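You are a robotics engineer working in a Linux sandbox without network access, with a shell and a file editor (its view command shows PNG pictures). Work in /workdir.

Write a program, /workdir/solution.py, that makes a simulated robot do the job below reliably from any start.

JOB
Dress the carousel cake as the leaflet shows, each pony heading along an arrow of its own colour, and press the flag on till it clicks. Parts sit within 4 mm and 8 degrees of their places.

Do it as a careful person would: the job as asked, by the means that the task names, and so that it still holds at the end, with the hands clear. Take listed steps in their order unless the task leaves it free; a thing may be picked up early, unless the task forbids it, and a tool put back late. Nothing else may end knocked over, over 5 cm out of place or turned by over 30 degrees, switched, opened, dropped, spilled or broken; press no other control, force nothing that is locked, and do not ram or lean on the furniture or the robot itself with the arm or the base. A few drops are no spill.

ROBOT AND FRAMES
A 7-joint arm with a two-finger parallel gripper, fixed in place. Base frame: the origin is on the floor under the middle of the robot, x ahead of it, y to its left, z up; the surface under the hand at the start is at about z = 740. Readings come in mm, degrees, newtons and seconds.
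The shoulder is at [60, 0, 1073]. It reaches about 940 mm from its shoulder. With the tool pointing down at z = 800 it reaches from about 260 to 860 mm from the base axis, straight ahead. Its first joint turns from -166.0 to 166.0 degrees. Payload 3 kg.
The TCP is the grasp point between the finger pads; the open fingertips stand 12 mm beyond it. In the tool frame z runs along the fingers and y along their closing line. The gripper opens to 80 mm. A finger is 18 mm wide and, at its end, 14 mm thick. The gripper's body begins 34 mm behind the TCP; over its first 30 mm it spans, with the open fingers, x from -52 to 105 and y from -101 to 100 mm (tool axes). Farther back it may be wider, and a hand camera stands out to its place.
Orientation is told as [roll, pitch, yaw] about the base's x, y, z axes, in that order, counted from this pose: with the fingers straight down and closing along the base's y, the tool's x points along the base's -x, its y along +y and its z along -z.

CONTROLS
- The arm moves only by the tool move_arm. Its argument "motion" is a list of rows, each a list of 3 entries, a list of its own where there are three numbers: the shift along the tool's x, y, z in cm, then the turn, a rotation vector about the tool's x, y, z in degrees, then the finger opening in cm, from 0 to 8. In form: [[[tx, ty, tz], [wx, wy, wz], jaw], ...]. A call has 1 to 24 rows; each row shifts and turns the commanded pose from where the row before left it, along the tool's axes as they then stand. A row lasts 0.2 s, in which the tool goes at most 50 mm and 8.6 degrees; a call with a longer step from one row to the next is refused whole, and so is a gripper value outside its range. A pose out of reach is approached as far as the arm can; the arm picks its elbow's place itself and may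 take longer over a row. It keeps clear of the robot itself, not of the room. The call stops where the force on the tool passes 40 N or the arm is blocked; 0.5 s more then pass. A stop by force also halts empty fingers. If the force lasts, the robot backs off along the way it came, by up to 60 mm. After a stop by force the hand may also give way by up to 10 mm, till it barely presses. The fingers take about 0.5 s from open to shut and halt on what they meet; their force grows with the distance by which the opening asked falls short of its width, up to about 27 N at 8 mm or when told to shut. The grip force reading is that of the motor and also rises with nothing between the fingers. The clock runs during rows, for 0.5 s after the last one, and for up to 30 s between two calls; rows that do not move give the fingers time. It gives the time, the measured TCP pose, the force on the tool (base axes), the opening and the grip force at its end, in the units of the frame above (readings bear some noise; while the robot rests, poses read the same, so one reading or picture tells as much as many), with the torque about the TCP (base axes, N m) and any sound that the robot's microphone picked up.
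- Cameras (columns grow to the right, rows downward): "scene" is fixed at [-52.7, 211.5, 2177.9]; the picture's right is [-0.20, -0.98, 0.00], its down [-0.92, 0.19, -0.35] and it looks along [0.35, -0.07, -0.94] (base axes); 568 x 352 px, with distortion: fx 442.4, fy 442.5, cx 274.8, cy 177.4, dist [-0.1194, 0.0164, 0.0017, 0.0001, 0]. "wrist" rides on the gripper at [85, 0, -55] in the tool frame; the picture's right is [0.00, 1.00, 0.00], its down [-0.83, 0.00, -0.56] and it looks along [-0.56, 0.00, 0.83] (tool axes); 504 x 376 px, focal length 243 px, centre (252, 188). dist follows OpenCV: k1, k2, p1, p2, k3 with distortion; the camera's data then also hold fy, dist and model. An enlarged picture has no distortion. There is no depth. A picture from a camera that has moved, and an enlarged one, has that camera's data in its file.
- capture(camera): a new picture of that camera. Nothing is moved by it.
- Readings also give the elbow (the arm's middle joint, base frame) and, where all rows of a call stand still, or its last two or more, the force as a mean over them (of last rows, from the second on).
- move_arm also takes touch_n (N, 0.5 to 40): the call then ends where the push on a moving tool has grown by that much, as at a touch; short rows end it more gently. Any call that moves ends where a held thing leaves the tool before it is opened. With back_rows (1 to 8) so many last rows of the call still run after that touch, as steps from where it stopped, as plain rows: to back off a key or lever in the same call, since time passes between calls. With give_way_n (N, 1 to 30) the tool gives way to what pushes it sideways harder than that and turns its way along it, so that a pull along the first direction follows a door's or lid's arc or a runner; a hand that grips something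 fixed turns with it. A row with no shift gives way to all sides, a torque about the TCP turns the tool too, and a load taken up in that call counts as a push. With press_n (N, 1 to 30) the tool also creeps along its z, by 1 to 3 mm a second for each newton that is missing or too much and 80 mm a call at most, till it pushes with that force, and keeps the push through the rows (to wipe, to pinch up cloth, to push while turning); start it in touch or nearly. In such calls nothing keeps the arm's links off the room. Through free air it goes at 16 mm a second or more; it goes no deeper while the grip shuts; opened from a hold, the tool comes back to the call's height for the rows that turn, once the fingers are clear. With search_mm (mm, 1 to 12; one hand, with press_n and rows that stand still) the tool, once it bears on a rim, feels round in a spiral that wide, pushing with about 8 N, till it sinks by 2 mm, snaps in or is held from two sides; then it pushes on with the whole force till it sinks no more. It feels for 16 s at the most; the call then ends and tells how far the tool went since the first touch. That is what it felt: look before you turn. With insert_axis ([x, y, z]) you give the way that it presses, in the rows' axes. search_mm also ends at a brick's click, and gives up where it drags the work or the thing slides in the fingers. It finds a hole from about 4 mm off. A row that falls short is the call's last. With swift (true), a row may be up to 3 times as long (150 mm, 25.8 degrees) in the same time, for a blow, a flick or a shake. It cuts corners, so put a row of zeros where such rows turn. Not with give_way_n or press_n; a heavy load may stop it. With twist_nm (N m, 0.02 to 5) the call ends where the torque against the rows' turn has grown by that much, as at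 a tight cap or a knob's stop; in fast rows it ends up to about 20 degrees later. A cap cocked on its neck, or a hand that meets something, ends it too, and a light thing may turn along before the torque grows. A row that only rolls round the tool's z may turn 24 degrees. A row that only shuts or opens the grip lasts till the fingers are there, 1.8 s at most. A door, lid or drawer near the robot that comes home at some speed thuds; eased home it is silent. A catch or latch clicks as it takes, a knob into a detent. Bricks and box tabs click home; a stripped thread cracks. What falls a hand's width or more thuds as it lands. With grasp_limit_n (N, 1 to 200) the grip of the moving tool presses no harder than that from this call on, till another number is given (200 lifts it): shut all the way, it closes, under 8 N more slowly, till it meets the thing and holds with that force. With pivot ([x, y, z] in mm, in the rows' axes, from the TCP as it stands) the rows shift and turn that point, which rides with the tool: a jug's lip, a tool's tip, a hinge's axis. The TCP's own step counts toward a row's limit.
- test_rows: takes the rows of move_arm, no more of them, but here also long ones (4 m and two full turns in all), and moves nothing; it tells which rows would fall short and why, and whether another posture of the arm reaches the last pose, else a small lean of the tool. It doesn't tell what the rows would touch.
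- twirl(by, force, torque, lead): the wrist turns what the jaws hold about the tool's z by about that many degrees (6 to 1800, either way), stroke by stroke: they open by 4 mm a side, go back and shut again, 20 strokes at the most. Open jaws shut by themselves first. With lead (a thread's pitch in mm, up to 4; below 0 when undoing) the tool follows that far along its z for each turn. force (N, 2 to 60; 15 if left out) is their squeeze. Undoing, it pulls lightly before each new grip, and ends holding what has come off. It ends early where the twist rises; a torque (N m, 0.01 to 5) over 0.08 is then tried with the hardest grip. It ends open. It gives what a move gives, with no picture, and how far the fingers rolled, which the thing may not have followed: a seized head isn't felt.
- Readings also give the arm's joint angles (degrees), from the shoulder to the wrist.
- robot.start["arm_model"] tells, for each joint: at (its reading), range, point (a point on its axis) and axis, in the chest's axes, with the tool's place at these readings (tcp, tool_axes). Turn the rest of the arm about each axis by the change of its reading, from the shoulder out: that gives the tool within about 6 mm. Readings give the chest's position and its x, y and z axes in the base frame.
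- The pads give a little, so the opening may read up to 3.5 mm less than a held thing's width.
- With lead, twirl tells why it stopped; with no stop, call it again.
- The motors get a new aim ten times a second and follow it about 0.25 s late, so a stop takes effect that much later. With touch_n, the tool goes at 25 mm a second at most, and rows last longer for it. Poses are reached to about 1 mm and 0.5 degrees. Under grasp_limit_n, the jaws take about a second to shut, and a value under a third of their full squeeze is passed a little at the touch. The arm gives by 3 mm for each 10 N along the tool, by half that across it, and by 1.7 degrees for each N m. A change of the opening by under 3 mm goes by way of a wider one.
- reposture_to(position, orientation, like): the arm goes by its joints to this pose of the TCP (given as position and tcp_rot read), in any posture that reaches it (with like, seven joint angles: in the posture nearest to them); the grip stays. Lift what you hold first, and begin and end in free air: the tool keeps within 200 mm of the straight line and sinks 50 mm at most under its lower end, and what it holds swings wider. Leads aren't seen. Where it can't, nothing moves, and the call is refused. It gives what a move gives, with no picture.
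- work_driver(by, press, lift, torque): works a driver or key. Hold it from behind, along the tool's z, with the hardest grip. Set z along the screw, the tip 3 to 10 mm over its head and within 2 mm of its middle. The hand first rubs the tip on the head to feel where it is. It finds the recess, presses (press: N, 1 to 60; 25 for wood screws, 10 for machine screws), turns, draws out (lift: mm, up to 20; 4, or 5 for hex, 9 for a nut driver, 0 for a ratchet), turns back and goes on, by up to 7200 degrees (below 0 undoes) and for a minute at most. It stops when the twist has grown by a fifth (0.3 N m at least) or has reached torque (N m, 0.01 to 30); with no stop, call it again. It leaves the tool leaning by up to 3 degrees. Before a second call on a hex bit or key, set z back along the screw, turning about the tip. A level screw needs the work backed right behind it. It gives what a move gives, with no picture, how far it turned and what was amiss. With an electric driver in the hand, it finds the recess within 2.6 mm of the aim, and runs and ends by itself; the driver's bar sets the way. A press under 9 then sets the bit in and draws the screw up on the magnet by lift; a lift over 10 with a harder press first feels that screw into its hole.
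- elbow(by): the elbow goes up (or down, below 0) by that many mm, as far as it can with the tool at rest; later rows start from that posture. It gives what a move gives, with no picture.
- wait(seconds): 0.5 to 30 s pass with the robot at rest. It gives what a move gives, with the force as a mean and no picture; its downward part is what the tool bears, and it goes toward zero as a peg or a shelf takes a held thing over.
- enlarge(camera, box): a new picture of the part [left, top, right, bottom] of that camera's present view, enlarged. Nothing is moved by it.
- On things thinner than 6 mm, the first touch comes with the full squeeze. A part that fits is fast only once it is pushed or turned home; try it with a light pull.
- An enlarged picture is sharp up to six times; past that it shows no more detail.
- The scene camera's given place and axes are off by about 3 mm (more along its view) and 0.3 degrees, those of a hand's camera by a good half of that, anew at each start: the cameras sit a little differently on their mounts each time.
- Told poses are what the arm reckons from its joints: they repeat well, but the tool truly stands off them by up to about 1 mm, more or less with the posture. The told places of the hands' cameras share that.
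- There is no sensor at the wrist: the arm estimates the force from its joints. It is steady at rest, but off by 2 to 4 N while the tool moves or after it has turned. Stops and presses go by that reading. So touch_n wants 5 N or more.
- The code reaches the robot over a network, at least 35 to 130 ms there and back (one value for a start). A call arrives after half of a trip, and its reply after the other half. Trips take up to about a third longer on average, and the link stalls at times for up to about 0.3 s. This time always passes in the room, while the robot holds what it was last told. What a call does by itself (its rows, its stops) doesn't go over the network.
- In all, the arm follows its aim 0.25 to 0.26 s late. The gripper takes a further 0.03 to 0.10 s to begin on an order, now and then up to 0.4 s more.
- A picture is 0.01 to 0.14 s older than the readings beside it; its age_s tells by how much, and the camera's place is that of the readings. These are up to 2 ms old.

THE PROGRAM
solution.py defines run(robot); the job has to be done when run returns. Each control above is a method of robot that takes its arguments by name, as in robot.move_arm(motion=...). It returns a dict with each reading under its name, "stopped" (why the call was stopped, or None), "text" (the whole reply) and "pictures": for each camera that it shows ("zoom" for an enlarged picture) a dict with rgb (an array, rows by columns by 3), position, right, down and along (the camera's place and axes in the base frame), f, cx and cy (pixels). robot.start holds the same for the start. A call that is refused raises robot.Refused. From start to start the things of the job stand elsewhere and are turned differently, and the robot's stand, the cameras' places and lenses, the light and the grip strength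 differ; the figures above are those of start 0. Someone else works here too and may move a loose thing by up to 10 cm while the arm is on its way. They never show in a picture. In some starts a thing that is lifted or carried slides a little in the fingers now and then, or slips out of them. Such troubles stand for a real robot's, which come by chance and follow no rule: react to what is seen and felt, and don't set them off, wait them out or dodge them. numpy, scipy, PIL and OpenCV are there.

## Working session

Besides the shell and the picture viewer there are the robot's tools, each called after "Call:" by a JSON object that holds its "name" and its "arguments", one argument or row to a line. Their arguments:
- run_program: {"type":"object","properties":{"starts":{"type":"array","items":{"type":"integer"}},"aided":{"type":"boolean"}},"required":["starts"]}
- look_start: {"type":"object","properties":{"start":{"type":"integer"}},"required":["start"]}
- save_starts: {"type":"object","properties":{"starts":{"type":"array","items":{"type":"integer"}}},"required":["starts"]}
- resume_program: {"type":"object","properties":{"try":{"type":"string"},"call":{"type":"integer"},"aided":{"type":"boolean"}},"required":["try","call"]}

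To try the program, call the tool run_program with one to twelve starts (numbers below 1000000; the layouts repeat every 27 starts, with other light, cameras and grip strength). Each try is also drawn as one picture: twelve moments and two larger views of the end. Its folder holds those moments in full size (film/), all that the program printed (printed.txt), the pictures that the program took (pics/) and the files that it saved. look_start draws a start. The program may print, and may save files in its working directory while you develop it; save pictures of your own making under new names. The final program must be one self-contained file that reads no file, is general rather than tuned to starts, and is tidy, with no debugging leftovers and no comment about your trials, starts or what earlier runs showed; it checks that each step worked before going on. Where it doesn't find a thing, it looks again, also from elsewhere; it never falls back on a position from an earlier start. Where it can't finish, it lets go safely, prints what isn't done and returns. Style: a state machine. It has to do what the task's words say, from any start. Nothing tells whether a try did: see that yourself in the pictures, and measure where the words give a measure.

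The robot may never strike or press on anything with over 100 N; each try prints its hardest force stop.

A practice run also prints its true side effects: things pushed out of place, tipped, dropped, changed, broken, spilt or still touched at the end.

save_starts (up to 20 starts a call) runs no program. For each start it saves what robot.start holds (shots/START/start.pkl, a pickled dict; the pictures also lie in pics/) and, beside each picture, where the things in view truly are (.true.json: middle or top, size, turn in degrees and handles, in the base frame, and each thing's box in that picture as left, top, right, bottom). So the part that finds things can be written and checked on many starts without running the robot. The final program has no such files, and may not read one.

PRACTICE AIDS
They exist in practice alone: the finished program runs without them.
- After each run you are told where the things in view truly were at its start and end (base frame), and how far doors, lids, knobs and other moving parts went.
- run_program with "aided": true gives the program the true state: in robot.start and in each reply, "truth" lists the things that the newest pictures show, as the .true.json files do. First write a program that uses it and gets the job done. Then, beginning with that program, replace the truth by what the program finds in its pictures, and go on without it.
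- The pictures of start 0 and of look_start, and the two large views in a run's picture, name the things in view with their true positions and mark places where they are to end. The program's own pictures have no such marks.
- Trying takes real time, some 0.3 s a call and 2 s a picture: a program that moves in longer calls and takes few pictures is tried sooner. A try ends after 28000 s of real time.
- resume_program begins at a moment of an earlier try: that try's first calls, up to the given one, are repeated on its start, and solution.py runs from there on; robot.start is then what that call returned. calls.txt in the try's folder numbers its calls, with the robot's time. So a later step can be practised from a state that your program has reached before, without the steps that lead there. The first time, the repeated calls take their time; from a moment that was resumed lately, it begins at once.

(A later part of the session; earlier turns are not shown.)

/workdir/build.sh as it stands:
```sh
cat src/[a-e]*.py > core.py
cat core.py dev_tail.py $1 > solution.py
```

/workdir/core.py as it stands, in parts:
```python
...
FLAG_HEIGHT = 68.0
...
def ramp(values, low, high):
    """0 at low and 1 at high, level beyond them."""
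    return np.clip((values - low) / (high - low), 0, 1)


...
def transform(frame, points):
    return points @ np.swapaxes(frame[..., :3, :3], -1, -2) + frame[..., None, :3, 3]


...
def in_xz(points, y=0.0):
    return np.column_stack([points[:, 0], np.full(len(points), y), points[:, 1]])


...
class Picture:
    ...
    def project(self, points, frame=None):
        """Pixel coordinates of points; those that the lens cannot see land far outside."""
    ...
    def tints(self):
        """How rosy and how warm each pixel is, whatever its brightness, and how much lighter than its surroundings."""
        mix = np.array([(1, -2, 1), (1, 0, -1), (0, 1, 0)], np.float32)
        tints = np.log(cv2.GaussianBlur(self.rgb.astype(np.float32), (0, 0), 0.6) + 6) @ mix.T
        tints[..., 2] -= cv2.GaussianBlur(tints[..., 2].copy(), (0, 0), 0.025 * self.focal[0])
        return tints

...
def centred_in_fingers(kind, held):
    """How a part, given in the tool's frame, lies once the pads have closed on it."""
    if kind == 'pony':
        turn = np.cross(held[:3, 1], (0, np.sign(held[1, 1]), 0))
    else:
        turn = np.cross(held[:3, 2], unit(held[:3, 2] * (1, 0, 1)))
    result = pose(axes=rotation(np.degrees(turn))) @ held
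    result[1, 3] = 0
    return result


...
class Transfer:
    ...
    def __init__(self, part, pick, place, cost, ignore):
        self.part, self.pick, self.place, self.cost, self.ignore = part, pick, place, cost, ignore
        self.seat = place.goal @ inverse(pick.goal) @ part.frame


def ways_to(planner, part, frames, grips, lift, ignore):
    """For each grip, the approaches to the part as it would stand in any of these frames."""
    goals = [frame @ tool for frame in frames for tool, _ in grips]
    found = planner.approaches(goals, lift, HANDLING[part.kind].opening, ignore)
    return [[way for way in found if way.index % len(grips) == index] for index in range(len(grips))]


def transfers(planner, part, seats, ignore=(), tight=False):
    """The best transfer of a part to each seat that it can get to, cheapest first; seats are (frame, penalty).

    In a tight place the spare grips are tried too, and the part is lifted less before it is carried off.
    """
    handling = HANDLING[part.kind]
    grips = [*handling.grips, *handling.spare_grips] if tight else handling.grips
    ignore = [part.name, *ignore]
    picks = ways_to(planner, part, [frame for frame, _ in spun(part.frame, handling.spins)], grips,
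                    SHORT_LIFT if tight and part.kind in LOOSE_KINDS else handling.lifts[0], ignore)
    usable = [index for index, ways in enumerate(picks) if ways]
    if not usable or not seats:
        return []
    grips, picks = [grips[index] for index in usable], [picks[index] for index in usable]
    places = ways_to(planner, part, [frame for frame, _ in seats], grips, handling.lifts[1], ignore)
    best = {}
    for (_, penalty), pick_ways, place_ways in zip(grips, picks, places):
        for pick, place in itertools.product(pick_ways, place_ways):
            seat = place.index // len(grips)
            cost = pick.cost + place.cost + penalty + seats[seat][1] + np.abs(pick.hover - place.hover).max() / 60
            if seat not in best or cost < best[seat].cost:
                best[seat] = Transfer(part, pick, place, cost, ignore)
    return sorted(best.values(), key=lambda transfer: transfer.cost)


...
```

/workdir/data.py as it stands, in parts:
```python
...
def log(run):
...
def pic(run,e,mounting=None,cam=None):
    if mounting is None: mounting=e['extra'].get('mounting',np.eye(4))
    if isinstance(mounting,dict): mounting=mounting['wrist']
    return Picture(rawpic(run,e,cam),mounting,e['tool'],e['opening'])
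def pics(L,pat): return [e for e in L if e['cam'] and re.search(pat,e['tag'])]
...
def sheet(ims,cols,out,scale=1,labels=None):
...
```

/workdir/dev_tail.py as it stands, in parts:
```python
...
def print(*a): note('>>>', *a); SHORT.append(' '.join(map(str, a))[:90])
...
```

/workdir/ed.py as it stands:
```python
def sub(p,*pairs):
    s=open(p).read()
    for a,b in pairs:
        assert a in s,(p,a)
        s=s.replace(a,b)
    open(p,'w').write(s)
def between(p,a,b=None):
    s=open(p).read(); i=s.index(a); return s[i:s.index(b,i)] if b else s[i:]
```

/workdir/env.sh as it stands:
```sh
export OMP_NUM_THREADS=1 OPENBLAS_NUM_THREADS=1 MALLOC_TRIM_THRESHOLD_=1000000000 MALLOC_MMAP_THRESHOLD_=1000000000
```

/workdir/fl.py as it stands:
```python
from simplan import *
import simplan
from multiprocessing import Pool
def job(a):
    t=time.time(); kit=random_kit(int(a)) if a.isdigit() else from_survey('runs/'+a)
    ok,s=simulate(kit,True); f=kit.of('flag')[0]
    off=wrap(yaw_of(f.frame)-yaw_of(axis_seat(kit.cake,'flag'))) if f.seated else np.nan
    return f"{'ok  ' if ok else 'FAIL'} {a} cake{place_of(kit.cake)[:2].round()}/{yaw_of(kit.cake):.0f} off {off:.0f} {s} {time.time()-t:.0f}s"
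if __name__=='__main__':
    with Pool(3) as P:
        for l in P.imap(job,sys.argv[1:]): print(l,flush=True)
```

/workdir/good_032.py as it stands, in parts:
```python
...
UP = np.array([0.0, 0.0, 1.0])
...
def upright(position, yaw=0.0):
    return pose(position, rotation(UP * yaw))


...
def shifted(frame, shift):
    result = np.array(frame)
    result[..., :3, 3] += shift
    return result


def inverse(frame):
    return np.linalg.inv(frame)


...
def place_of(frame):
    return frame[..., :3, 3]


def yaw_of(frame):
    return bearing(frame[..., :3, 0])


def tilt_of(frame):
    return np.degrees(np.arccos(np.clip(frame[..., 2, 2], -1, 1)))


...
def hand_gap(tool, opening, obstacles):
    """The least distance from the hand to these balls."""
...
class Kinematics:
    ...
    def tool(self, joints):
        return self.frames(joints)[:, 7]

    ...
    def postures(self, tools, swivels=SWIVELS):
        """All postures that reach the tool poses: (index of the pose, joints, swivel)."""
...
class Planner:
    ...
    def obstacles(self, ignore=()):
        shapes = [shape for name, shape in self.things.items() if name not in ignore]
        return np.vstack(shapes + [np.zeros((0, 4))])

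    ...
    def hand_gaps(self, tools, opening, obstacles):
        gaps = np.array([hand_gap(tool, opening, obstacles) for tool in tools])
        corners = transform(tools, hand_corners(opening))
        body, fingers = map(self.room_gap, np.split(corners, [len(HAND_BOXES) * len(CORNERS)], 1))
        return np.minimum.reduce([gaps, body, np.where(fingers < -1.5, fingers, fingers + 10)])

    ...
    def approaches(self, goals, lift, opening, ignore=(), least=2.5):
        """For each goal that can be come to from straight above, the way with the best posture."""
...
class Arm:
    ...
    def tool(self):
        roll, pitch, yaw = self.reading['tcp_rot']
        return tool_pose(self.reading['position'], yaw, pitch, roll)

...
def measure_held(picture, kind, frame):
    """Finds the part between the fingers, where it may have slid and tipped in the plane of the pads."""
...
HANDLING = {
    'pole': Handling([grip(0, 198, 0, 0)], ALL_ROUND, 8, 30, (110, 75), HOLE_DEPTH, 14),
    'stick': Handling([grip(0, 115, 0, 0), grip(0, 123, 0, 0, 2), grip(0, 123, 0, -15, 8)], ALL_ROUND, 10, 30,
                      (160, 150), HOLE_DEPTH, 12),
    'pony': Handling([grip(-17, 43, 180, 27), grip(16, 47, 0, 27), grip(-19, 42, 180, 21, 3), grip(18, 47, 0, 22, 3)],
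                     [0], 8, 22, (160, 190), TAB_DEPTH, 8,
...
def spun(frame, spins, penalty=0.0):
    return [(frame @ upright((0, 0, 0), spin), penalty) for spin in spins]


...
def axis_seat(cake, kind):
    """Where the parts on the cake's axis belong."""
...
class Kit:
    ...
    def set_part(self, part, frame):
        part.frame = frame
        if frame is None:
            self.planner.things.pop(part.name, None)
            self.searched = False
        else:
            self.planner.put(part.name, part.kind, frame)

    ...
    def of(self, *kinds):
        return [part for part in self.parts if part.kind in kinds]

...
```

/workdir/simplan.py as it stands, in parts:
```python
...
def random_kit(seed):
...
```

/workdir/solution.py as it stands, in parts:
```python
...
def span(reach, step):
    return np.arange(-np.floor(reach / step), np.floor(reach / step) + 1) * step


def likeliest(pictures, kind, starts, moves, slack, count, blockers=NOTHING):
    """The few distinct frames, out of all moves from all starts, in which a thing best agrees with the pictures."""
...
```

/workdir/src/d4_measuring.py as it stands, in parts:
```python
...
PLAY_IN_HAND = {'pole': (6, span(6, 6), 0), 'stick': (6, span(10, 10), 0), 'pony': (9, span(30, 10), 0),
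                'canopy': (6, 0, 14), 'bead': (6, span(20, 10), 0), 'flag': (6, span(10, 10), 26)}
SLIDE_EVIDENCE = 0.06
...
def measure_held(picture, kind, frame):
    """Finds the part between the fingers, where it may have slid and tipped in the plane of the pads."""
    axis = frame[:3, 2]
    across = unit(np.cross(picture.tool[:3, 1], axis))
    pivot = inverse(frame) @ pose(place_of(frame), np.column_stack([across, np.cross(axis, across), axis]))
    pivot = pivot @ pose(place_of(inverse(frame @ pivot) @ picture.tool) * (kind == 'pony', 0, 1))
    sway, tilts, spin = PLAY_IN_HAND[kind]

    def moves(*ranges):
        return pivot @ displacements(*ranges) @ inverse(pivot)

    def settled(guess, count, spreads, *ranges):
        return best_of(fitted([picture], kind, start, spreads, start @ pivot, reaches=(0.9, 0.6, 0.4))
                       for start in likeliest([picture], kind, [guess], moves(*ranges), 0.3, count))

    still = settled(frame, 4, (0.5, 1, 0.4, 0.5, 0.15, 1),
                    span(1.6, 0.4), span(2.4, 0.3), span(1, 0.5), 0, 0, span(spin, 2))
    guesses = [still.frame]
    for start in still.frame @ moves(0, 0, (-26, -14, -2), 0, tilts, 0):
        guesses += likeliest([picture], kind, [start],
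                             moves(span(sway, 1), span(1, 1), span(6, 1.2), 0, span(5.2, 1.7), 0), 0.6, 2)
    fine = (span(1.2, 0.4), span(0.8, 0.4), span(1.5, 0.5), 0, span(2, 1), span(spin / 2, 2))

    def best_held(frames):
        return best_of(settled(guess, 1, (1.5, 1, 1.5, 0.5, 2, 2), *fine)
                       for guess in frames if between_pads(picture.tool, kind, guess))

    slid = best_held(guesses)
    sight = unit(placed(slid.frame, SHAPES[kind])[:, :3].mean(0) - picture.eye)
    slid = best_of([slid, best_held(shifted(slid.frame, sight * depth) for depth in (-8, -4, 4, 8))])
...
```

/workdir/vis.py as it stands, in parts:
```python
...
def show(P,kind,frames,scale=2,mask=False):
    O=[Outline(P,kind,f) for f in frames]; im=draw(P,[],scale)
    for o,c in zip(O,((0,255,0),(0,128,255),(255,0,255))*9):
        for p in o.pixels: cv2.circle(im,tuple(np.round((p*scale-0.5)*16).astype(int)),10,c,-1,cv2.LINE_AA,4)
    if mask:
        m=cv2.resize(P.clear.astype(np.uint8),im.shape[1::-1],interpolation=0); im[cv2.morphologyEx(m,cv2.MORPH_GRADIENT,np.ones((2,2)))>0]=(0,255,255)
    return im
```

View /workdir/pics/s.png

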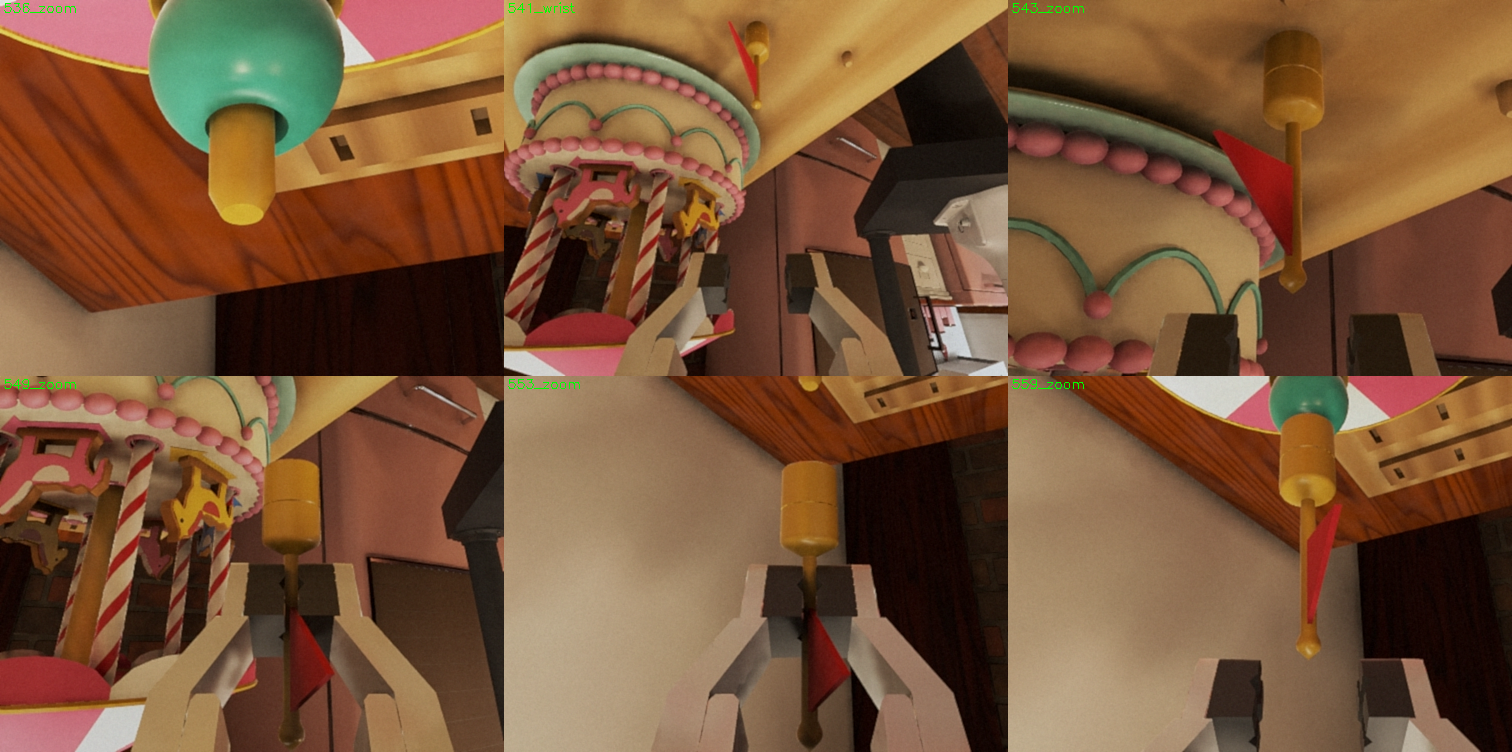

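```bash
cd /workdir; . ./env.sh; python - <<'E'
from ed import *
p='src/d4_measuring.py'
sub(p,("'flag': (6, span(10, 10), 26)}","'flag': (6, span(10, 10), 60)}"),
("""    sway, tilts, spin = PLAY_IN_HAND[kind]
""","""    sway, tilts, spin = PLAY_IN_HAND[kind]
    sector = min(spin, 14)
"""),
("""    def settled(guess, count, spreads, *ranges):""","""    def settled(starts, count, spreads, *ranges):"""),
("likeliest([picture], kind, [guess], moves(*ranges), 0.3, count))","likeliest([picture], kind, starts, moves(*ranges), 0.3, count))"),
("""    still = settled(frame, 4, (0.5, 1, 0.4, 0.5, 0.15, 1),
                    span(1.6, 0.4), span(2.4, 0.3), span(1, 0.5), 0, 0, span(spin, 2))""",
"""    still = settled(frame @ moves(0, 0, 0, 0, 0, span(spin, 24)), 4, (0.5, 1, 0.4, 0.5, 0.15, 1),
                    span(1.6, 0.4), span(2.4, 0.3), span(1, 0.5), 0, 0, span(sector, 2))"""),
("span(2, 1), span(spin / 2, 2))","span(2, 1), span(sector / 2, 2))"),
("settled(guess, 1, (1.5","settled([guess], 1, (1.5"))
E
sh build.sh; cp good_032.py solution.py; cat dev_tail.py; cat src/c_arm.py; grep -n "flag" -A12 src/d2_models.py | head -60
```

```text
import pickle, time, traceback, sys, builtins
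OUT = open('out.txt', 'w'); SHORT = []
def note(*a): builtins.print(*a, file=OUT, flush=True)
def print(*a): note('>>>', *a); SHORT.append(' '.join(map(str, a))[:90])
class Logged:
    def __init__(self, robot):
        self._r, self.start, self.Refused = robot, robot.start, robot.Refused
        self.n, self.tag, self.log, self.extra = 0, 'start', [], {}
        self._keep('start', {}, robot.start)
    def _keep(self, name, kw, r):
        self.log.append(dict(n=self.n, tag=self.tag, call=name, kw=kw, extra=dict(self.extra), reply={k: v for k, v in r.items() if k not in ('pictures', 'text')}, notes=self.notes(r), cam=list(r.get('pictures') or {})))
    def notes(self, r):
        skip = ('t', 'position', 'tcp_rot', 'wrist_force', 'ft_torque', 'opening', 'finger_force', 'joint angles', 'elbow', 'chest position', 'chest axes', 'mean force')
        return [l[:110] for l in r['text'].split('\n') if l.split(':')[0] not in skip and not l.startswith('joints allow')]
    def __getattr__(self, name):
        def call(**kw):
            self.n += 1
            try: r = getattr(self._r, name)(**kw)
            except self.Refused as e: print('REFUSED', self.n, name, str(e)[:50]); note(kw); raise
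            self._keep(name, kw, r); self.last = r
            if name in ('capture', 'enlarge'): note(f'  [{self.n}] pic')
            elif 'position' in r and (r.get('stopped') or self.notes(r) or 'INSERT' in self.tag):
                note(f"  [{self.n}] {name[:4]} t{r['t']} {r['position']} {r['tcp_rot']} F{r['wrist_force']} op{r['opening']} {self.notes(r) or ''}")
            return r
        return call
def _spy(name):
    f = globals()[name]
    def g(*a, **k):
        s = f(*a, **k); d = inverse(a[2]) @ s.frame
        note(f'     {name} {a[1]} support {s.support:.2f} moved {np.round(place_of(s.frame - a[2]), 1)} tilt {tilt_of(d):.1f} yaw {yaw_of(d):.1f}'); return s
    globals()[name] = g
_spy('measure_held'); _spy('measure_standing')
def _state(name):
    f = getattr(Job, name)
    def g(self):
        r = self.arm.robot; t0 = time.time(); p = self.part
        r.tag = f"{p.name if p else ''}:{name.upper()}"
        r.extra = dict(part=p and p.name, kind=p and p.kind, frame=p and p.frame, held=self.held, seat=self.seat, cake=self.kit.cake, mounting=self.camera.mounting.copy())
        note(f'{r.tag} n{r.n} t{self.arm.reading["t"]}')
        if name == 'choose':
            STATES[r.n] = pickle.dumps(dict(cake=self.kit.cake, board=self.planner.board, things=self.planner.things, mounting=self.camera.mounting, slots=self.kit.rack_slots, tidied=self.kit.tidied, parts={q.name: (q.frame, q.seated) for q in self.kit.parts}))
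            pickle.dump(STATES, open('states.pkl', 'wb'))
        nxt = f(self); nxt = HOOK(self, name) or nxt
        if name == 'choose' and self.part:
            t = self.transfer; note(f'== {self.part.name} cost {t.cost:.1f}', np.round(place_of(self.part.frame)), '->', np.round(place_of(t.seat)), 'tilt', round(180 - tilt_of(t.pick.goal)), f'{time.time() - t0:.0f}s')
            if not self.kit.on_cake(t.seat): SHORT.append('park ' + self.part.name)
        if name == 'calibrate': note('   mounting', np.round(place_of(self.camera.mounting), 1), 'cake', np.round(place_of(self.kit.cake), 1), round(yaw_of(self.kit.cake), 1))
        if name == 'aim': note('   seat moved', np.round(place_of(self.seat - self.transfer.seat), 1), 'goal moved', np.round(place_of(self.goal - self.way.goal), 1), round(angle_between(self.goal, self.way.goal), 1))
        if name == 'survey':
            state = dict(cake=self.kit.cake, board=self.planner.board, parts={q.name: q.frame for q in self.kit.parts}, joints=self.arm.joints)
            if not os.path.exists('survey.pkl'): pickle.dump(state, open('survey.pkl', 'wb'))
            note('   lost', [q.name for q in self.kit.lost], f'{time.time() - t0:.0f}s')
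            if self.kit.lost: SHORT.append('lost ' + str([q.name for q in self.kit.lost]))
            if STOP_AFTER_SURVEY: return State.END
        return nxt
    setattr(Job, name, g)
import os
for _s in State:
    if _s is not State.END: _state(_s.name.lower())
STOP_AFTER_SURVEY = False
STATES = {}
def restore(job, run, n):
    run = '/workdir/runs/' + run; kit = job.kit
    if os.path.exists(run + '/states.pkl'):
        S = pickle.loads(pickle.load(open(run + '/states.pkl', 'rb'))[n])
        kit.cake, job.planner.board, job.planner.things, kit.rack_slots, kit.tidied = S['cake'], S['board'], S['things'], S['slots'], S['tidied']
        for q in kit.parts: q.frame, q.seated = S['parts'][q.name]
        job.camera.mounting[:] = S['mounting']
    else:
        S = pickle.load(open(run + '/survey.pkl', 'rb')); kit.set_board(S['board']); kit.set_cake(S['cake'])
        for q in kit.parts: kit.found(q, S['parts'][q.name])
        job.camera.mounting[:] = pickle.load(open(run + '/log.pkl', 'rb'))[-1]['extra']['mounting']
    job.planner.surveyed = job.cake_known = True
def resume_at(run, n):
    def start(self):
        restore(self, run, n); return State.CHOOSE
    Job.start = start
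def HOOK(job, name): pass
def run(robot):
    r = Logged(robot); t0 = time.time()
    try: Job(r).run()
    except Exception: print(traceback.format_exc()[-90:]); note(traceback.format_exc())
    pickle.dump(r.log, open('log.pkl', 'wb'))
    import resource; builtins.print(' | '.join(SHORT)[-500:], f'[{time.time() - t0:.0f}s {resource.getrusage(0).ru_maxrss >> 10}MB]')


# ----------------------------------------------------------------------------------------------
# Moving the arm
# ----------------------------------------------------------------------------------------------
class Trouble(Exception):
    """A step did not work out."""


class Dropped(Trouble):
    """The held part has left the fingers."""


class NoWay(Trouble):
    """The arm has no clear way to a posture."""


class Arm:
    """Moves the tool and keeps track of the pose that it was last told to hold."""

    def __init__(self, robot, planner):
        self.robot, self.planner = robot, planner
        self.reading = robot.start
        self.aim = self.tool
        self.jaw = min(self.opening, 80.0)
        self.load = None
        self.held_width = None
        self.column = None
        self.sounds = ''

    @property
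    def tool(self):
        roll, pitch, yaw = self.reading['tcp_rot']
        return tool_pose(self.reading['position'], yaw, pitch, roll)

    @property
    def joints(self):
        return np.array(self.reading['joint angles'], float)

    @property
    def opening(self):
        return self.reading['opening']

    @property
    def holding(self):
        return self.held_width is not None

    def _take(self, reading):
        """Keeps a reply and tells whether the call ran to its end."""
        self.reading = reading
        self.sounds += str(reading.get('heard') or '')
        if self.holding and self.opening < 0.4 * self.held_width:
            self.aim, self.load, self.held_width = self.tool, None, None
            raise Dropped('the part slipped out of the fingers')
        return not reading['stopped']

    def move(self, goal, step=40.0, rest=0, **options):
        """Goes straight to a pose; False if the call was stopped on the way."""
        start = self.aim
        shift = place_of(goal) - place_of(start)
        turn = rotation_vector(start[:3, :3].T @ goal[:3, :3])
        count = int(max(1, np.ceil(np.linalg.norm(shift) / step), np.ceil(np.linalg.norm(turn) / 7)))
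        rows = [[(shift @ start[:3, :3] @ rotation(turn * index / count) / count / 10).tolist(),
                 (turn / count).tolist(), self.jaw / 10] for index in range(count)]
        rows += [[[0, 0, 0], [0, 0, 0], self.jaw / 10]] * rest
        self.aim = np.array(goal)
        for first in range(0, len(rows), 24):
            if not self._take(self.robot.move_arm(motion=rows[first:first + 24], **options)):
                way = unit(shift)
                got = (place_of(self.tool) - place_of(start)) @ way
                self.aim = shifted(goal, way * got - shift)
                if np.linalg.norm(turn) > 2 or np.linalg.norm(place_of(self.aim) - place_of(self.tool)) > 4:
                    self.aim = self.tool
                return False
        return True

    def move_freely(self, goal, step=40.0):
        if not self.move(goal, step):
            raise Trouble(f'the arm was stopped: {self.reading["stopped"]}')

    def corrected(self, goal, point=(0, 0, 0)):
        """The pose to ask for so that a point riding with the tool gets to where it is in the goal pose."""
        point = np.array([point], float)
        miss = (transform(self.aim, point) - transform(self.tool, point))[0]
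        return shifted(goal, np.clip(miss, -3, 3))

    def set_jaw(self, *openings):
        self.jaw = float(openings[-1])
        self._take(self.robot.move_arm(motion=[[[0, 0, 0], [0, 0, 0], float(width) / 10]
                                               for width in (*openings, self.jaw)]))

    def release(self, opening):
        """Lets go in two stages, so that the part is not jolted."""
        self.load = self.held_width = None
        self.set_jaw(min(self.opening + 5, opening), opening)

    def repose(self, joints):
        """Goes by the joints to a posture, in legs short enough to stay on the checked way."""
        start = self.joints
        count = int(np.abs((joints - start) / [35, 35, 45, 35, 60, 45, 100]).max()) + 1
        for share in np.arange(1, count + 1) / count:
            posture = start + share * (joints - start)
            self.aim = self.planner.kinematics.tool(posture)[0]
            angles = Rotation.from_matrix(self.aim[:3, :3] @ TOOL_DOWN).as_euler('xyz', degrees=True)
            try:
                arrived = self._take(self.robot.reposture_to(
                    position=place_of(self.aim).tolist(), orientation=angles.tolist(), like=posture.tolist()))
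            except self.robot.Refused:
                goal, self.aim = self.aim, self.tool
                arrived = self.move(goal, 25)
            if not arrived:
                self.aim = self.tool
                raise Trouble(f'the arm was stopped: {self.reading["stopped"]}')

    def rise(self, height):
        """Goes straight up until the TCP is this high, or as far as the arm reaches."""
        if height > self.aim[2, 3] + 1:
            self.move(shifted(self.aim, UP * (height - self.aim[2, 3])), 25)

    def leave_column(self):
        if self.column:
            self.rise(self.column.ceiling)
        self.column = None

    def travel(self, approach):
        """Goes to the top of an approach, from where it can move straight down and up."""
        self.leave_column()
        way = self.planner.route(self.joints, approach.hover, max(self.opening, self.jaw), self.load)
        if way is None:
            raise NoWay('no clear way for the arm')
        for posture in way:
            if np.abs(posture - self.joints).max() > 0.3:
                self.repose(posture)
        self.column = approach
166:    'flag': [Turned([(7.9, 0), (7.9, 21), (1.95, 24.5), (1.95, 62)]), Ball(3.4, 64.3),
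167-             Marks(ring(7.9, 0, 1), ring(7.9, 21, 1)), Plate([(2, 37.2), (37.9, 48.5), (2, 60.2)], 1.3)],
168-}
```

```bash
cd /workdir; . ./env.sh; time python fl.py $(ls runs/02[156]*/survey.pkl | cut -d/ -f2 | grep -v -e start45 -e start46 -e 021_start31) $(seq 300 323) 2>&1 | cut -c1-170
```

```text
ok   021_start30 cake[416. 176.]/0 off 0 bead[ 127 -211] flag[-110 -144]/-100 | park-flag:23 pole:1 canopy:2 bead:6 flag:8 13s
ok   021_start33 cake[466. 226.]/0 off 0 bead[ -99 -141] flag[   6 -209]/-140 | pole:0 canopy:1 bead:13 flag:3 16s
ok   021_start37 cake[345. 452.]/45 off 0 bead[173  63] flag[-147 -109]/88 | pole:0 canopy:1 bead:11 flag:7 13s
ok   021_start47 cake[416. 175.]/0 off 0 bead[166 -21] flag[-112 -265]/-57 | park-bead:6 pole:1 canopy:1 bead:6 flag:9 22s
ok   021_start48 cake[346. 454.]/45 off 0 bead[  21 -164] flag[-137 -258]/28 | pole:0 canopy:1 bead:12 flag:4 17s
ok   021_start52 cake[416. 125.]/0 off 0 bead[  -1 -151] flag[ -46 -167]/169 | park-flag:20 pole:1 canopy:2 bead:13 flag:5 27s
ok   021_start54 cake[417. 125.]/-0 off 0 bead[ -11 -210] flag[ -95 -159]/143 | park-flag:14 pole:1 canopy:2 bead:8 flag:7 22s
ok   021_start55 cake[514. 175.]/-0 off 0 bead[163  -1] flag[-133 -247]/-122 | park-bead:4 pole:0 canopy:1 bead:2 flag:6 25s
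ok   021_start56 cake[415. 325.]/0 off 0 bead[ -32 -213] flag[-129 -142]/-87 | park-flag:12 pole:0 canopy:3 bead:5 flag:9 18s
ok   025_start34 cake[464. 175.]/-0 off 0 bead[-135 -240] flag[  18 -231]/84 | pole:0 canopy:1 bead:8 flag:5 18s
FAIL 025_start35 cake[505. 218.]/0 off nan bead[-144 -209] flag[  30 -199]/40 | pole:0 canopy:1 NONE bead 10s
ok   025_start36 cake[311. 416.]/45 off 0 bead[ -80 -264] flag[ -73 -344]/-92 | pole:0 canopy:1 bead:2 flag:1 18s
ok   025_start38 cake[565.  26.]/0 off 0 bead[-130 -147] flag[  13 -180]/70 | pole:0 canopy:1 bead:2 flag:7 17s
ok   025_start39 cake[312. 488.]/45 off 0 bead[-110 -275] flag[ -63 -183]/113 | pole:0 canopy:1 bead:2 flag:2 16s
ok   025_start40 cake[273. 375.]/45 off 0 bead[   9 -204] flag[ -44 -173]/159 | park-flag:12 pole:0 canopy:1 bead:4 flag:3 25s
ok   025_start41 cake[565.  75.]/0 off 0 bead[   8 -156] flag[  30 -207]/161 | park-bead:16 pole:0 canopy:1 bead:1 flag:4 30s
ok   025_start57 cake[415. 175.]/-0 off 0 bead[ 127 -211] flag[-110 -143]/-98 | park-flag:25 pole:1 canopy:2 bead:6 flag:8 13s
ok   025_start58 cake[ 418. -381.]/-45 off 0 bead[174  57] flag[151  -4]/12 | pole:0 canopy:1 bead:8 flag:12 8s
ok   025_start72 cake[276. 524.]/45 off 0 bead[-108 -209] flag[-103 -281]/83 | pole:0 canopy:1 bead:4 flag:3 15s
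ok   025_start73 cake[347. 524.]/45 off 0 bead[ 125 -160] flag[ -25 -158]/-36 | pole:0 park-bead:8 canopy:1 bead:1 flag:8 17s
ok   025_start79 cake[415. 125.]/0 off 0 bead[  -1 -152] flag[ -45 -166]/168 | park-flag:20 pole:1 park-bead:11 canopy:2 bead:4 flag:7 36s
ok   026_start112 cake[ 419. -383.]/-45 off 0 bead[174  57] flag[151  -4]/12 | pole:0 canopy:1 bead:8 flag:12 7s
ok   026_start113 cake[515. 225.]/0 off 0 bead[-133 -213] flag[ -64 -202]/-9 | pole:0 canopy:1 bead:6 flag:5 17s
ok   026_start114 cake[465. 225.]/-0 off 0 bead[ -99 -140] flag[   6 -208]/-139 | pole:0 canopy:1 bead:13 flag:3 15s
ok   026_start116 cake[505. 217.]/0 off 0 bead[-143 -208] flag[  30 -198]/39 | pole:0 canopy:1 bead:7 flag:5 15s
ok   026_start117 cake[311. 418.]/45 off 0 bead[ -78 -264] flag[ -73 -344]/-91 | pole:0 canopy:1 bead:2 flag:1 17s
ok   026_start123 cake[275. 453.]/45 off 0 bead[  11 -148] flag[-100 -225]/-118 | pole:0 canopy:1 bead:12 flag:2 14s
ok   026_start124 cake[318. 336.]/45 off 0 bead[169  91] flag[  16 -192]/-159 | pole:0 canopy:1 bead:8 flag:8 11s
ok   026_start125 cake[276. 382.]/45 off 0 bead[-142 -215] flag[-122 -306]/24 | pole:0 canopy:1 bead:7 flag:6 14s
ok   026_start130 cake[515. 175.]/-0 off 0 bead[-123 -261] flag[-139 -211]/95 | pole:0 canopy:1 bead:5 flag:9 12s
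ok   026_start131 cake[382. 488.]/45 off 0 bead[ -67 -169] flag[  80 -260]/-24 | pole:0 canopy:1 bead:3 flag:2 17s
ok   026_start132 cake[347. 523.]/45 off 0 bead[ -52 -187] flag[-110 -260]/-154 | pole:0 canopy:1 bead:2 flag:1 16s
ok   026_start134 cake[514. 174.]/-0 off 0 bead[ -39 -199] flag[ -60 -161]/31 | pole:0 canopy:1 bead:11 flag:5 12s
ok   300 cake[415. 175.]/0 off 0 bead[ -42 -235] flag[-118 -279]/-128 | pole:1 canopy:2 bead:7 flag:12 11s
ok   301 cake[ 417. -382.]/-45 off 0 bead[160  45] flag[ -65 -184]/-87 | park-bead:2 pole:0 canopy:1 bead:1 flag:2 22s
ok   302 cake[515. 225.]/0 off 0 bead[ 130 -180] flag[ -79 -153]/-4 | park-flag:12 pole:0 canopy:1 bead:6 flag:3 21s
ok   303 cake[465. 225.]/0 off 0 bead[  77 -231] flag[-117 -201]/109 | pole:0 canopy:2 bead:5 flag:10 11s
ok   304 cake[465. 175.]/0 off 0 bead[ -41 -167] flag[165 -21]/2 | pole:0 canopy:1 bead:9 flag:10 9s
ok   305 cake[505. 217.]/0 off 0 bead[169  87] flag[  28 -226]/47 | pole:0 canopy:1 bead:9 flag:6 18s
ok   306 cake[311. 417.]/45 off 0 bead[-106 -125] flag[160  43]/-20 | pole:0 canopy:1 bead:7 flag:10 12s
ok   307 cake[347. 452.]/45 off 0 bead[-114 -174] flag[173  88]/-116 | pole:0 canopy:1 bead:2 flag:6 14s
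ok   308 cake[565.  25.]/0 off 0 bead[-127 -120] flag[172  73]/159 | pole:0 canopy:1 bead:3 flag:8 14s
ok   309 cake[311. 488.]/45 off 0 bead[ 126 -169] flag[  27 -185]/74 | pole:0 park-bead:13 canopy:1 bead:1 flag:6 23s
ok   310 cake[273. 376.]/45 off 0 bead[  39 -157] flag[ -79 -201]/6 | pole:0 park-bead:5 canopy:1 bead:2 flag:6 25s
ok   311 cake[565.  75.]/0 off 0 bead[172  94] flag[  42 -270]/86 | pole:0 canopy:1 bead:7 flag:4 18s
ok   312 cake[276. 453.]/45 off 0 bead[ -77 -278] flag[165  32]/-69 | park-flag:11 pole:0 canopy:1 bead:2 flag:1 31s
ok   313 cake[318. 337.]/45 off 0 bead[ -57 -261] flag[-142 -171]/-156 | pole:0 canopy:1 bead:3 flag:7 15s
ok   314 cake[276. 382.]/45 off 0 bead[164   6] flag[ -49 -156]/-141 | park-bead:3 pole:0 canopy:1 bead:2 flag:8 21s
ok   315 cake[276. 523.]/45 off 0 bead[ -58 -147] flag[ 130 -132]/102 | park-flag:14 pole:0 canopy:1 bead:6 flag:5 24s
ok   316 cake[347. 523.]/45 off 0 bead[172  21] flag[  99 -225]/-29 | park-bead:2 pole:0 canopy:1 bead:1 flag:5 29s
ok   317 cake[415. 175.]/0 off 0 bead[165 -12] flag[  13 -267]/118 | park-bead:7 pole:1 canopy:1 bead:6 flag:4 30s
ok   318 cake[347. 452.]/45 off 0 bead[-135 -143] flag[ -84 -235]/-154 | pole:0 canopy:1 bead:3 flag:1 20s
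ok   319 cake[515. 175.]/0 off 0 bead[ -49 -160] flag[  68 -222]/-14 | pole:0 canopy:1 bead:8 flag:4 23s
FAIL 320 cake[382. 488.]/45 off nan bead[ 114 -129] flag[-129 -142]/108 | pole:0 canopy:1 NONE bead 14s
ok   321 cake[347. 523.]/45 off 0 bead[ -13 -149] flag[ 100 -118]/-85 | park-flag:17 pole:0 canopy:1 bead:8 flag:1 25s
ok   322 cake[415. 125.]/0 off 0 bead[ -71 -233] flag[ 120 -134]/9 | pole:1 canopy:2 bead:7 flag:12 13s
ok   323 cake[515. 175.]/0 off 0 bead[171  48] flag[ 117 -261]/34 | pole:0 canopy:1 bead:11 flag:6 13s
real	5m43.212s
user	11m14.453s
sys	0m1.484s
```

```bash
cd /workdir; . ./env.sh; cat > w320.py <<'E'
from simplan import *
kit=random_kit(int(sys.argv[1])); pl=kit.planner; bead=kit.of('bead')[0]; H=HANDLING['bead']
pole=kit.of('pole')[0]; kit.set_part(pole,axis_seat(kit.cake,'pole')); pole.seated=True
grips=[*H.grips,*H.spare_grips]; res=[]
for f,_ in spun(bead.frame,H.spins):
    for t,_ in grips:
        g=f@t; gaps={n:hand_gap(g,H.opening,s) for n,s in pl.things.items() if n!='bead'}
        tot=pl.hand_gaps(g[None],H.opening,pl.obstacles(['bead']))[0]
        if tot>-3:
            w=pl.approaches([g],45,H.opening,['bead']); col=pl.hand_gaps(np.array([shifted(g,UP*r) for r in (0,10,22,36,45)]),H.opening,pl.obstacles(['bead']))
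            res.append((round(tot,1),round(yaw_of(inverse(kit.cake)@g)),round(180-tilt_of(g)),min(gaps,key=gaps.get),col.round(0),len(pl.kinematics.postures(g[None])[0]),[round(x.cost,1) for x in w]))
for r in sorted(res,key=lambda r:-r[0])[:14]: print(r)
E
python w320.py 320
cat > ev_flag.py <<'E'
from c163 import *
import good_032 as old, time
# flag in hand: last runs with logs
for r in sorted(glob.glob('runs/02[569]_*')+glob.glob('runs/031_*')):
    try: L=log(r)
    except Exception as e: continue
    for e in [e for e in pics(L,'^flag:LIFT')][:1]:
        P=pic(r,e); f=P.tool@e['extra']['held']; out=[]
        for m in (old.measure_held,measure_held):
            t=time.time(); s=m(P,'flag',f); d=inverse(f)@s.frame; out.append(f'{s.support:.2f} {place_of(d).round(1)} yaw {yaw_of(d):.0f} tilt {tilt_of(d):.1f} {time.time()-t:.0f}s')
        s=measure_held(P,'flag',f@upright((0,0,0),45)); d=inverse(f)@s.frame; s2=measure_held(P,'flag',f@upright((0,0,0),-38)); d2=inverse(f)@s2.frame
        print(r[5:],' | '.join(out),f'| from45: {s.support:.2f} yaw {yaw_of(d):.0f} from-38: {s2.support:.2f} {yaw_of(d2):.0f}',flush=True)
E
python ev_flag.py
```

```text
(np.float64(0.8), -53, 8, 'stand', array([ 1.,  1., 10., 18., 21.]), 7, [])
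(np.float64(-0.4), -53, 0, 'furniture', array([-0.,  2.,  8., 13., 15.]), 7, [])
(np.float64(-0.6), -60, 15, 'furniture', array([-1.,  2.,  5., 10., 13.]), 7, [])
(np.float64(-1.1), -45, 15, 'stand', array([-1., -1.,  7., 11., 15.]), 7, [])
(np.float64(-2.5), 135, 15, 'furniture', array([-2.,  1.,  7., 13., 17.]), 7, [])
025_start34 0.71 [-0.1 -1.  -1.1] yaw -0 tilt 0.2 15s | 0.71 [-0.1 -1.  -1.1] yaw -0 tilt 0.2 10s | from45: 0.72 yaw -0 from-38: 0.71 -0
025_start35 0.60 [-0.3  0.8  1. ] yaw 16 tilt 0.1 13s | 0.55 [ 0.6  1.1 -0.2] yaw 26 tilt 0.1 11s | from45: 0.57 yaw 15 from-38: 0.60 17
025_start36 0.67 [ 0.5 -0.5  1. ] yaw -2 tilt 0.2 17s | 0.66 [-0.7 -0.5 -0.5] yaw -2 tilt 0.2 11s | from45: 0.67 yaw -2 from-38: 0.66 -2
025_start38 0.49 [-0.3 -0.1 -0.2] yaw 0 tilt 0.1 13s | 0.49 [-0.3 -0.1 -0.2] yaw 0 tilt 0.1 10s | from45: 0.48 yaw -5 from-38: 0.48 -4
025_start39 0.70 [-0.8 -0.2 -0.9] yaw 0 tilt 0.0 12s | 0.70 [-0.8 -0.2 -0.9] yaw 0 tilt 0.0 10s | from45: 0.70 yaw 0 from-38: 0.70 0
025_start40 0.52 [ 1.1  0.5 -0.9] yaw 6 tilt 0.1 12s | 0.52 [ 1.1  0.5 -0.9] yaw 6 tilt 0.1 10s | from45: 0.54 yaw 7 from-38: 0.56 -52
025_start41 0.68 [-0.3  0.6 -0.1] yaw 2 tilt 0.0 13s | 0.68 [-0.3  0.6 -0.1] yaw 2 tilt 0.0 8s | from45: 0.53 yaw 93 from-38: 0.67 2
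025_start57 0.61 [-0.6  0.3 -0.9] yaw -16 tilt 0.3 11s | 0.61 [-0.6  0.3 -1. ] yaw -16 tilt 0.3 8s | from45: 0.52 yaw 91 from-38: 0.61 -16
025_start72 0.73 [-0.6 -0.8 -1. ] yaw -1 tilt 0.1 15s | 0.55 [-0.6 -0.8 -1. ] yaw 32 tilt 0.1 10s | from45: 0.73 yaw -1 from-38: 0.73 -1
025_start73 0.58 [ 0.1  0.2 -0.3] yaw -15 tilt 0.1 13s | 0.56 [ 1.8 -0.3  0.4] yaw -14 tilt 0.1 10s | from45: 0.57 yaw -15 from-38: 0.48 4
025_start79 0.65 [ 0.1 -0.5 -0.3] yaw 0 tilt 0.3 8s | 0.65 [ 0.  -0.7 -0.5] yaw -46 tilt 0.2 8s | from45: 0.65 yaw -0 from-38: 0.66 0
026_start112 0.59 [ 1.2 -1.   0. ] yaw -14 tilt 0.4 14s | 0.59 [ 1.2 -1.   0. ] yaw -14 tilt 0.4 9s | from45: 0.59 yaw -14 from-38: 0.58 -14
026_start113 0.70 [2.2 1.1 0.9] yaw 16 tilt 1.2 16s | 0.70 [2.2 1.1 0.9] yaw 16 tilt 1.2 11s | from45: 0.53 yaw 105 from-38: 0.70 16
Still running in the background as job /tmp/bash_jobs.1000/5a7434ff91e5 (pid 9493).
```

```bash
cd /workdir; cat /tmp/bash_jobs.1000/5a7434ff91e5/rc 2>/dev/null; tail -n +19 /tmp/bash_jobs.1000/5a7434ff91e5/stdout; cat /tmp/bash_jobs.1000/5a7434ff91e5/stderr | tail -5; md5sum solution.py good_032.py core.py; ps aux | grep -c ev_flag
```

```text
0
026_start114 0.67 [-0.6 -0.4 -0.5] yaw -1 tilt 0.1 15s | 0.67 [-0.6 -0.4 -0.5] yaw -1 tilt 0.1 10s | from45: 0.68 yaw -1 from-38: 0.54 -92
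026_start116 0.57 [ 1.5 -0.3  0. ] yaw 20 tilt 0.1 11s | 0.59 [ 2.4 -0.1 -1.1] yaw 24 tilt 0.0 9s | from45: 0.56 yaw 103 from-38: 0.59 16
026_start117 0.75 [-0.7  0.3 -1.3] yaw 0 tilt 0.1 14s | 0.75 [-0.7  0.3 -1.3] yaw 0 tilt 0.1 12s | from45: 0.75 yaw 0 from-38: 0.75 0
026_start123 0.73 [ 0.5 -0.1  1.3] yaw 0 tilt 0.0 15s | 0.71 [-0.6 -0.1  0. ] yaw 0 tilt 0.0 11s | from45: 0.55 yaw 97 from-38: 0.74 0
026_start124 0.53 [ 4.4  1.7 -9.3] yaw 22 tilt 0.5 14s | 0.47 [ 1.9  1.  -0.9] yaw 22 tilt 0.4 10s | from45: 0.46 yaw 79 from-38: 0.53 22
026_start125 0.64 [ 0.7 -0.2  0.1] yaw -0 tilt 0.0 16s | 0.64 [ 0.7 -0.2  0.1] yaw -0 tilt 0.0 12s | from45: 0.59 yaw 67 from-38: 0.62 -58
026_start130 0.59 [-0.5 -0.1 -1.1] yaw -0 tilt 0.2 15s | 0.59 [-0.5 -0.1 -1.1] yaw -0 tilt 0.2 12s | from45: 0.57 yaw -0 from-38: 0.60 -0
026_start131 0.67 [-0.5 -0.5 -0.5] yaw -1 tilt 0.2 16s | 0.67 [-0.5 -0.5 -0.5] yaw -1 tilt 0.2 10s | from45: 0.68 yaw -1 from-38: 0.52 -92
026_start132 0.73 [-0.6 -0.2 -0.8] yaw -0 tilt 0.1 17s | 0.73 [-0.6 -0.2 -0.8] yaw -0 tilt 0.1 11s | from45: 0.73 yaw -0 from-38: 0.73 -0
026_start134 0.60 [ 0.9  0.4 -0.5] yaw 12 tilt 0.1 18s | 0.54 [ 1.3  0.6 -1. ] yaw 24 tilt 0.1 11s | from45: 0.58 yaw 23 from-38: 0.58 12
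029_start150 0.75 [0.1 0.  0.7] yaw 0 tilt 0.0 19s | 0.75 [0.1 0.  0.7] yaw 0 tilt 0.0 13s | from45: 0.74 yaw 0 from-38: 0.74 0
b669e857764fe7f88d6e627ebaaee48a  solution.py
b669e857764fe7f88d6e627ebaaee48a  good_032.py
041cc36a9beb6c6b5cf76fdf884c9f82  core.py
1
```

```bash
cd /workdir; . ./env.sh; python - <<'E'
from ed import *
p='src/d4_measuring.py'
sub(p,("'flag': (6, span(10, 10), 60)}","'flag': (6, span(10, 10), 26)}"),
("""    sway, tilts, spin = PLAY_IN_HAND[kind]
    sector = min(spin, 14)
""","""    sway, tilts, spin = PLAY_IN_HAND[kind]
"""),
("""    def settled(starts, count, spreads, *ranges):""","""    def settled(guess, count, spreads, *ranges):"""),
("likeliest([picture], kind, starts, moves(*ranges), 0.3, count))","likeliest([picture], kind, [guess], moves(*ranges), 0.3, count))"),
("""    still = settled(frame @ moves(0, 0, 0, 0, 0, span(spin, 24)), 4, (0.5, 1, 0.4, 0.5, 0.15, 1),
                    span(1.6, 0.4), span(2.4, 0.3), span(1, 0.5), 0, 0, span(sector, 2))""",
"""    still = settled(frame, 4, (0.5, 1, 0.4, 0.5, 0.15, 1),
                    span(1.6, 0.4), span(2.4, 0.3), span(1, 0.5), 0, 0, span(spin, 2))"""),
("span(2, 1), span(sector / 2, 2))","span(2, 1), span(spin / 2, 2))"),
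("settled([guess], 1, (1.5","settled(guess, 1, (1.5"))
p='src/e1_transfers.py'
sub(p,('''the pads have closed on it."""
    if kind == 'pony':
''','''the pads have closed on it and squared up its flats."""
    if kind == 'pony' or kind == 'flag' and inverse(held)[2, 3] < FLAG_HEIGHT:
'''),
("self.seat = place.goal @ inverse(pick.goal) @ part.frame","self.seat = place.goal @ centred_in_fingers(part.kind, inverse(pick.goal) @ part.frame)"),
("""    places = ways_to(planner, part, [frame for frame, _ in seats], grips, handling.lifts[1], ignore)
""","""    holds = [(inverse(centred_in_fingers(part.kind, inverse(tool))), penalty) for tool, penalty in grips]
    places = ways_to(planner, part, [frame for frame, _ in seats], holds, handling.lifts[1], ignore)
"""))
E
sh build.sh; cp good_032.py solution.py; diff core.py good_032.py
cat > ev_flag.py <<'E'
from c163 import *
import vis
from multiprocessing import Pool
TRI=in_xz(np.array([(2, 37.2), (37.9, 48.5), (2, 60.2)]))
def by_colour(P,f):
    red=ramp(P.tints[...,0],0.7,1.2); best=[]
    for a in range(-60,61,2):
        m=np.zeros(red.shape,np.uint8); cv2.fillConvexPoly(m,(P.project(transform(f@upright((0,0,0),a),TRI))*16).astype(np.int32),1,8,4)
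        best.append((((2*red-1)*m).sum(),a))
    return max(best)[1]
def one(r):
    try: L=log(r)
    except Exception as e: return
    for e in [e for e in pics(L,'^flag:LIFT')][:1]:
        P=pic(r,e); h=e['extra']['held']; f=P.tool@centred_in_fingers('flag',h)
        s=measure_held(P,'flag',f); d=inverse(f)@s.frame
        return f"{r[5:]} z{inverse(h)[2,3]:.0f} skew {yaw_of(inverse(f)@P.tool@h):.0f} | {s.support:.2f} {place_of(d).round(1)} yaw {yaw_of(d):.0f} tilt {tilt_of(d):.1f} | colour {yaw_of(d)+by_colour(P,s.frame):.0f}", vis.show(P,'flag',[s.frame],1)
if __name__=='__main__':
    ims=[];labs=[]
    with Pool(3) as Pl:
        for o in Pl.imap(one,sorted(glob.glob('runs/02[569]_*')+glob.glob('runs/031_*'))):
            if o: print(o[0],flush=True); ims.append(o[1][:,130:374]); labs.append(o[0].split()[0][9:])
    sheet(ims,8,'pics/s.png',0.8,labs)
E
time python ev_flag.py
```

```text
1215,1223c1215,1219
<     outlines, moves = [], displacements(span(16, 2), span(16, 2), span(6, 6), 0, 0, span(2, 2))
<     for picture in pictures:
<         alone = best_of(fitted([picture], 'cake', start, (3, 3, 4, 0.3, 0.3, 1), reaches=(3, 2, 1.2, 0.8))
<                         for start in likeliest([picture], 'cake', [cake], moves, 1.2, 3))
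<         outlines.append(Outline(picture, 'cake', alone.frame).search(2))
<     weights = 0.1 * np.concatenate([outline.strength for outline in outlines])
<     for tolerance in (16, 8, 4, 2, 1, 0.7):
<         values = settle(misses, weights * tolerance ** 2, values, spreads, tolerance)
<     mounting[:] = displacement(values[4:])
---
>     for reach in (8, 6, 4, 3, 2, 2):
>         outlines = [Outline(picture, 'cake', moved(values)).search(reach) for picture in pictures]
>         weights = 0.05 * np.concatenate([outline.strength for outline in outlines])
>         values = settle(misses, weights, values, spreads, reach / 3)
>         mounting[:] = displacement(values[4:])
1441,1442c1437,1438
<     """How a part, given in the tool's frame, lies once the pads have closed on it and squared up its flats."""
<     if kind == 'pony' or kind == 'flag' and inverse(held)[2, 3] < FLAG_HEIGHT:
---
>     """How a part, given in the tool's frame, lies once the pads have closed on it."""
>     if kind == 'pony':
1467c1463
<         self.seat = place.goal @ centred_in_fingers(part.kind, inverse(pick.goal) @ part.frame)
---
>         self.seat = place.goal @ inverse(pick.goal) @ part.frame
1491,1492c1487
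<     holds = [(inverse(centred_in_fingers(part.kind, inverse(tool))), penalty) for tool, penalty in grips]
<     places = ways_to(planner, part, [frame for frame, _ in seats], holds, handling.lifts[1], ignore)
---
>     places = ways_to(planner, part, [frame for frame, _ in seats], grips, handling.lifts[1], ignore)
025_start34 z40 skew -0 | 0.71 [ 0.5 -1.  -0.1] yaw -0 tilt 0.2 | colour -0
025_start35 z40 skew -20 | 0.63 [0.1 0.9 0.8] yaw -5 tilt 0.3 | colour 1
025_start36 z40 skew 0 | 0.67 [ 0.5 -0.5  1. ] yaw -2 tilt 0.2 | colour -2
025_start38 z40 skew 0 | 0.49 [-0.3 -0.1 -0.2] yaw 0 tilt 0.1 | colour 0
025_start39 z40 skew 0 | 0.70 [-0.8 -0.2 -0.9] yaw 0 tilt 0.0 | colour 2
025_start40 z52 skew 0 | 0.52 [ 1.1  0.5 -1. ] yaw 6 tilt 0.1 | colour 2
025_start41 z41 skew 0 | 0.67 [-0.3  0.6 -0.1] yaw 2 tilt 0.0 | colour 2
025_start57 z52 skew 19 | 0.61 [-0.6  0.1 -0.9] yaw 4 tilt 0.3 | colour 4
025_start72 z39 skew -0 | 0.73 [-0.7 -0.8 -1. ] yaw -1 tilt 0.1 | colour 1
025_start73 z40 skew 20 | 0.57 [ 0.5  0.2 -0.2] yaw 4 tilt 0.1 | colour -2
025_start79 z74 skew 0 | 0.65 [ 0.1 -0.5 -0.3] yaw 0 tilt 0.3 | colour 0
026_start112 z51 skew 20 | 0.58 [ 0.7 -0.4 -0.5] yaw 5 tilt 0.0 | colour 5
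026_start113 z40 skew -20 | 0.69 [2.6 0.3 1. ] yaw -4 tilt 1.9 | colour -4
026_start114 z40 skew 0 | 0.67 [-0.6 -0.4 -0.5] yaw -1 tilt 0.1 | colour -1
026_start116 z40 skew -20 | 0.60 [ 2.4 -0.9 -1.4] yaw 4 tilt 0.5 | colour -0
026_start117 z39 skew 0 | 0.75 [-0.7  0.3 -1.3] yaw 0 tilt 0.1 | colour 2
026_start123 z40 skew 0 | 0.73 [ 0.5 -0.1  1.3] yaw 0 tilt 0.0 | colour 2
026_start124 z41 skew -20 | 0.53 [1.5 0.4 1.6] yaw 2 tilt 2.2 | colour 0
026_start125 z40 skew 0 | 0.64 [ 0.7 -0.2  0. ] yaw -0 tilt 0.0 | colour -0
026_start130 z40 skew -0 | 0.60 [-0.5 -0.1 -1.1] yaw -0 tilt 0.2 | colour -0
026_start131 z40 skew -0 | 0.67 [-0.5 -0.5 -0.5] yaw -1 tilt 0.2 | colour -1
026_start132 z40 skew 0 | 0.73 [-0.6 -0.2 -0.8] yaw 0 tilt 0.1 | colour 0
026_start134 z40 skew -20 | 0.56 [ 1.5  0.1 -1. ] yaw -3 tilt 0.1 | colour 1
029_start150 z40 skew -0 | 0.75 [0.1 0.  0.7] yaw -0 tilt 0.0 | colour -0
real	1m55.799s
user	3m45.930s
sys	0m0.309s
```

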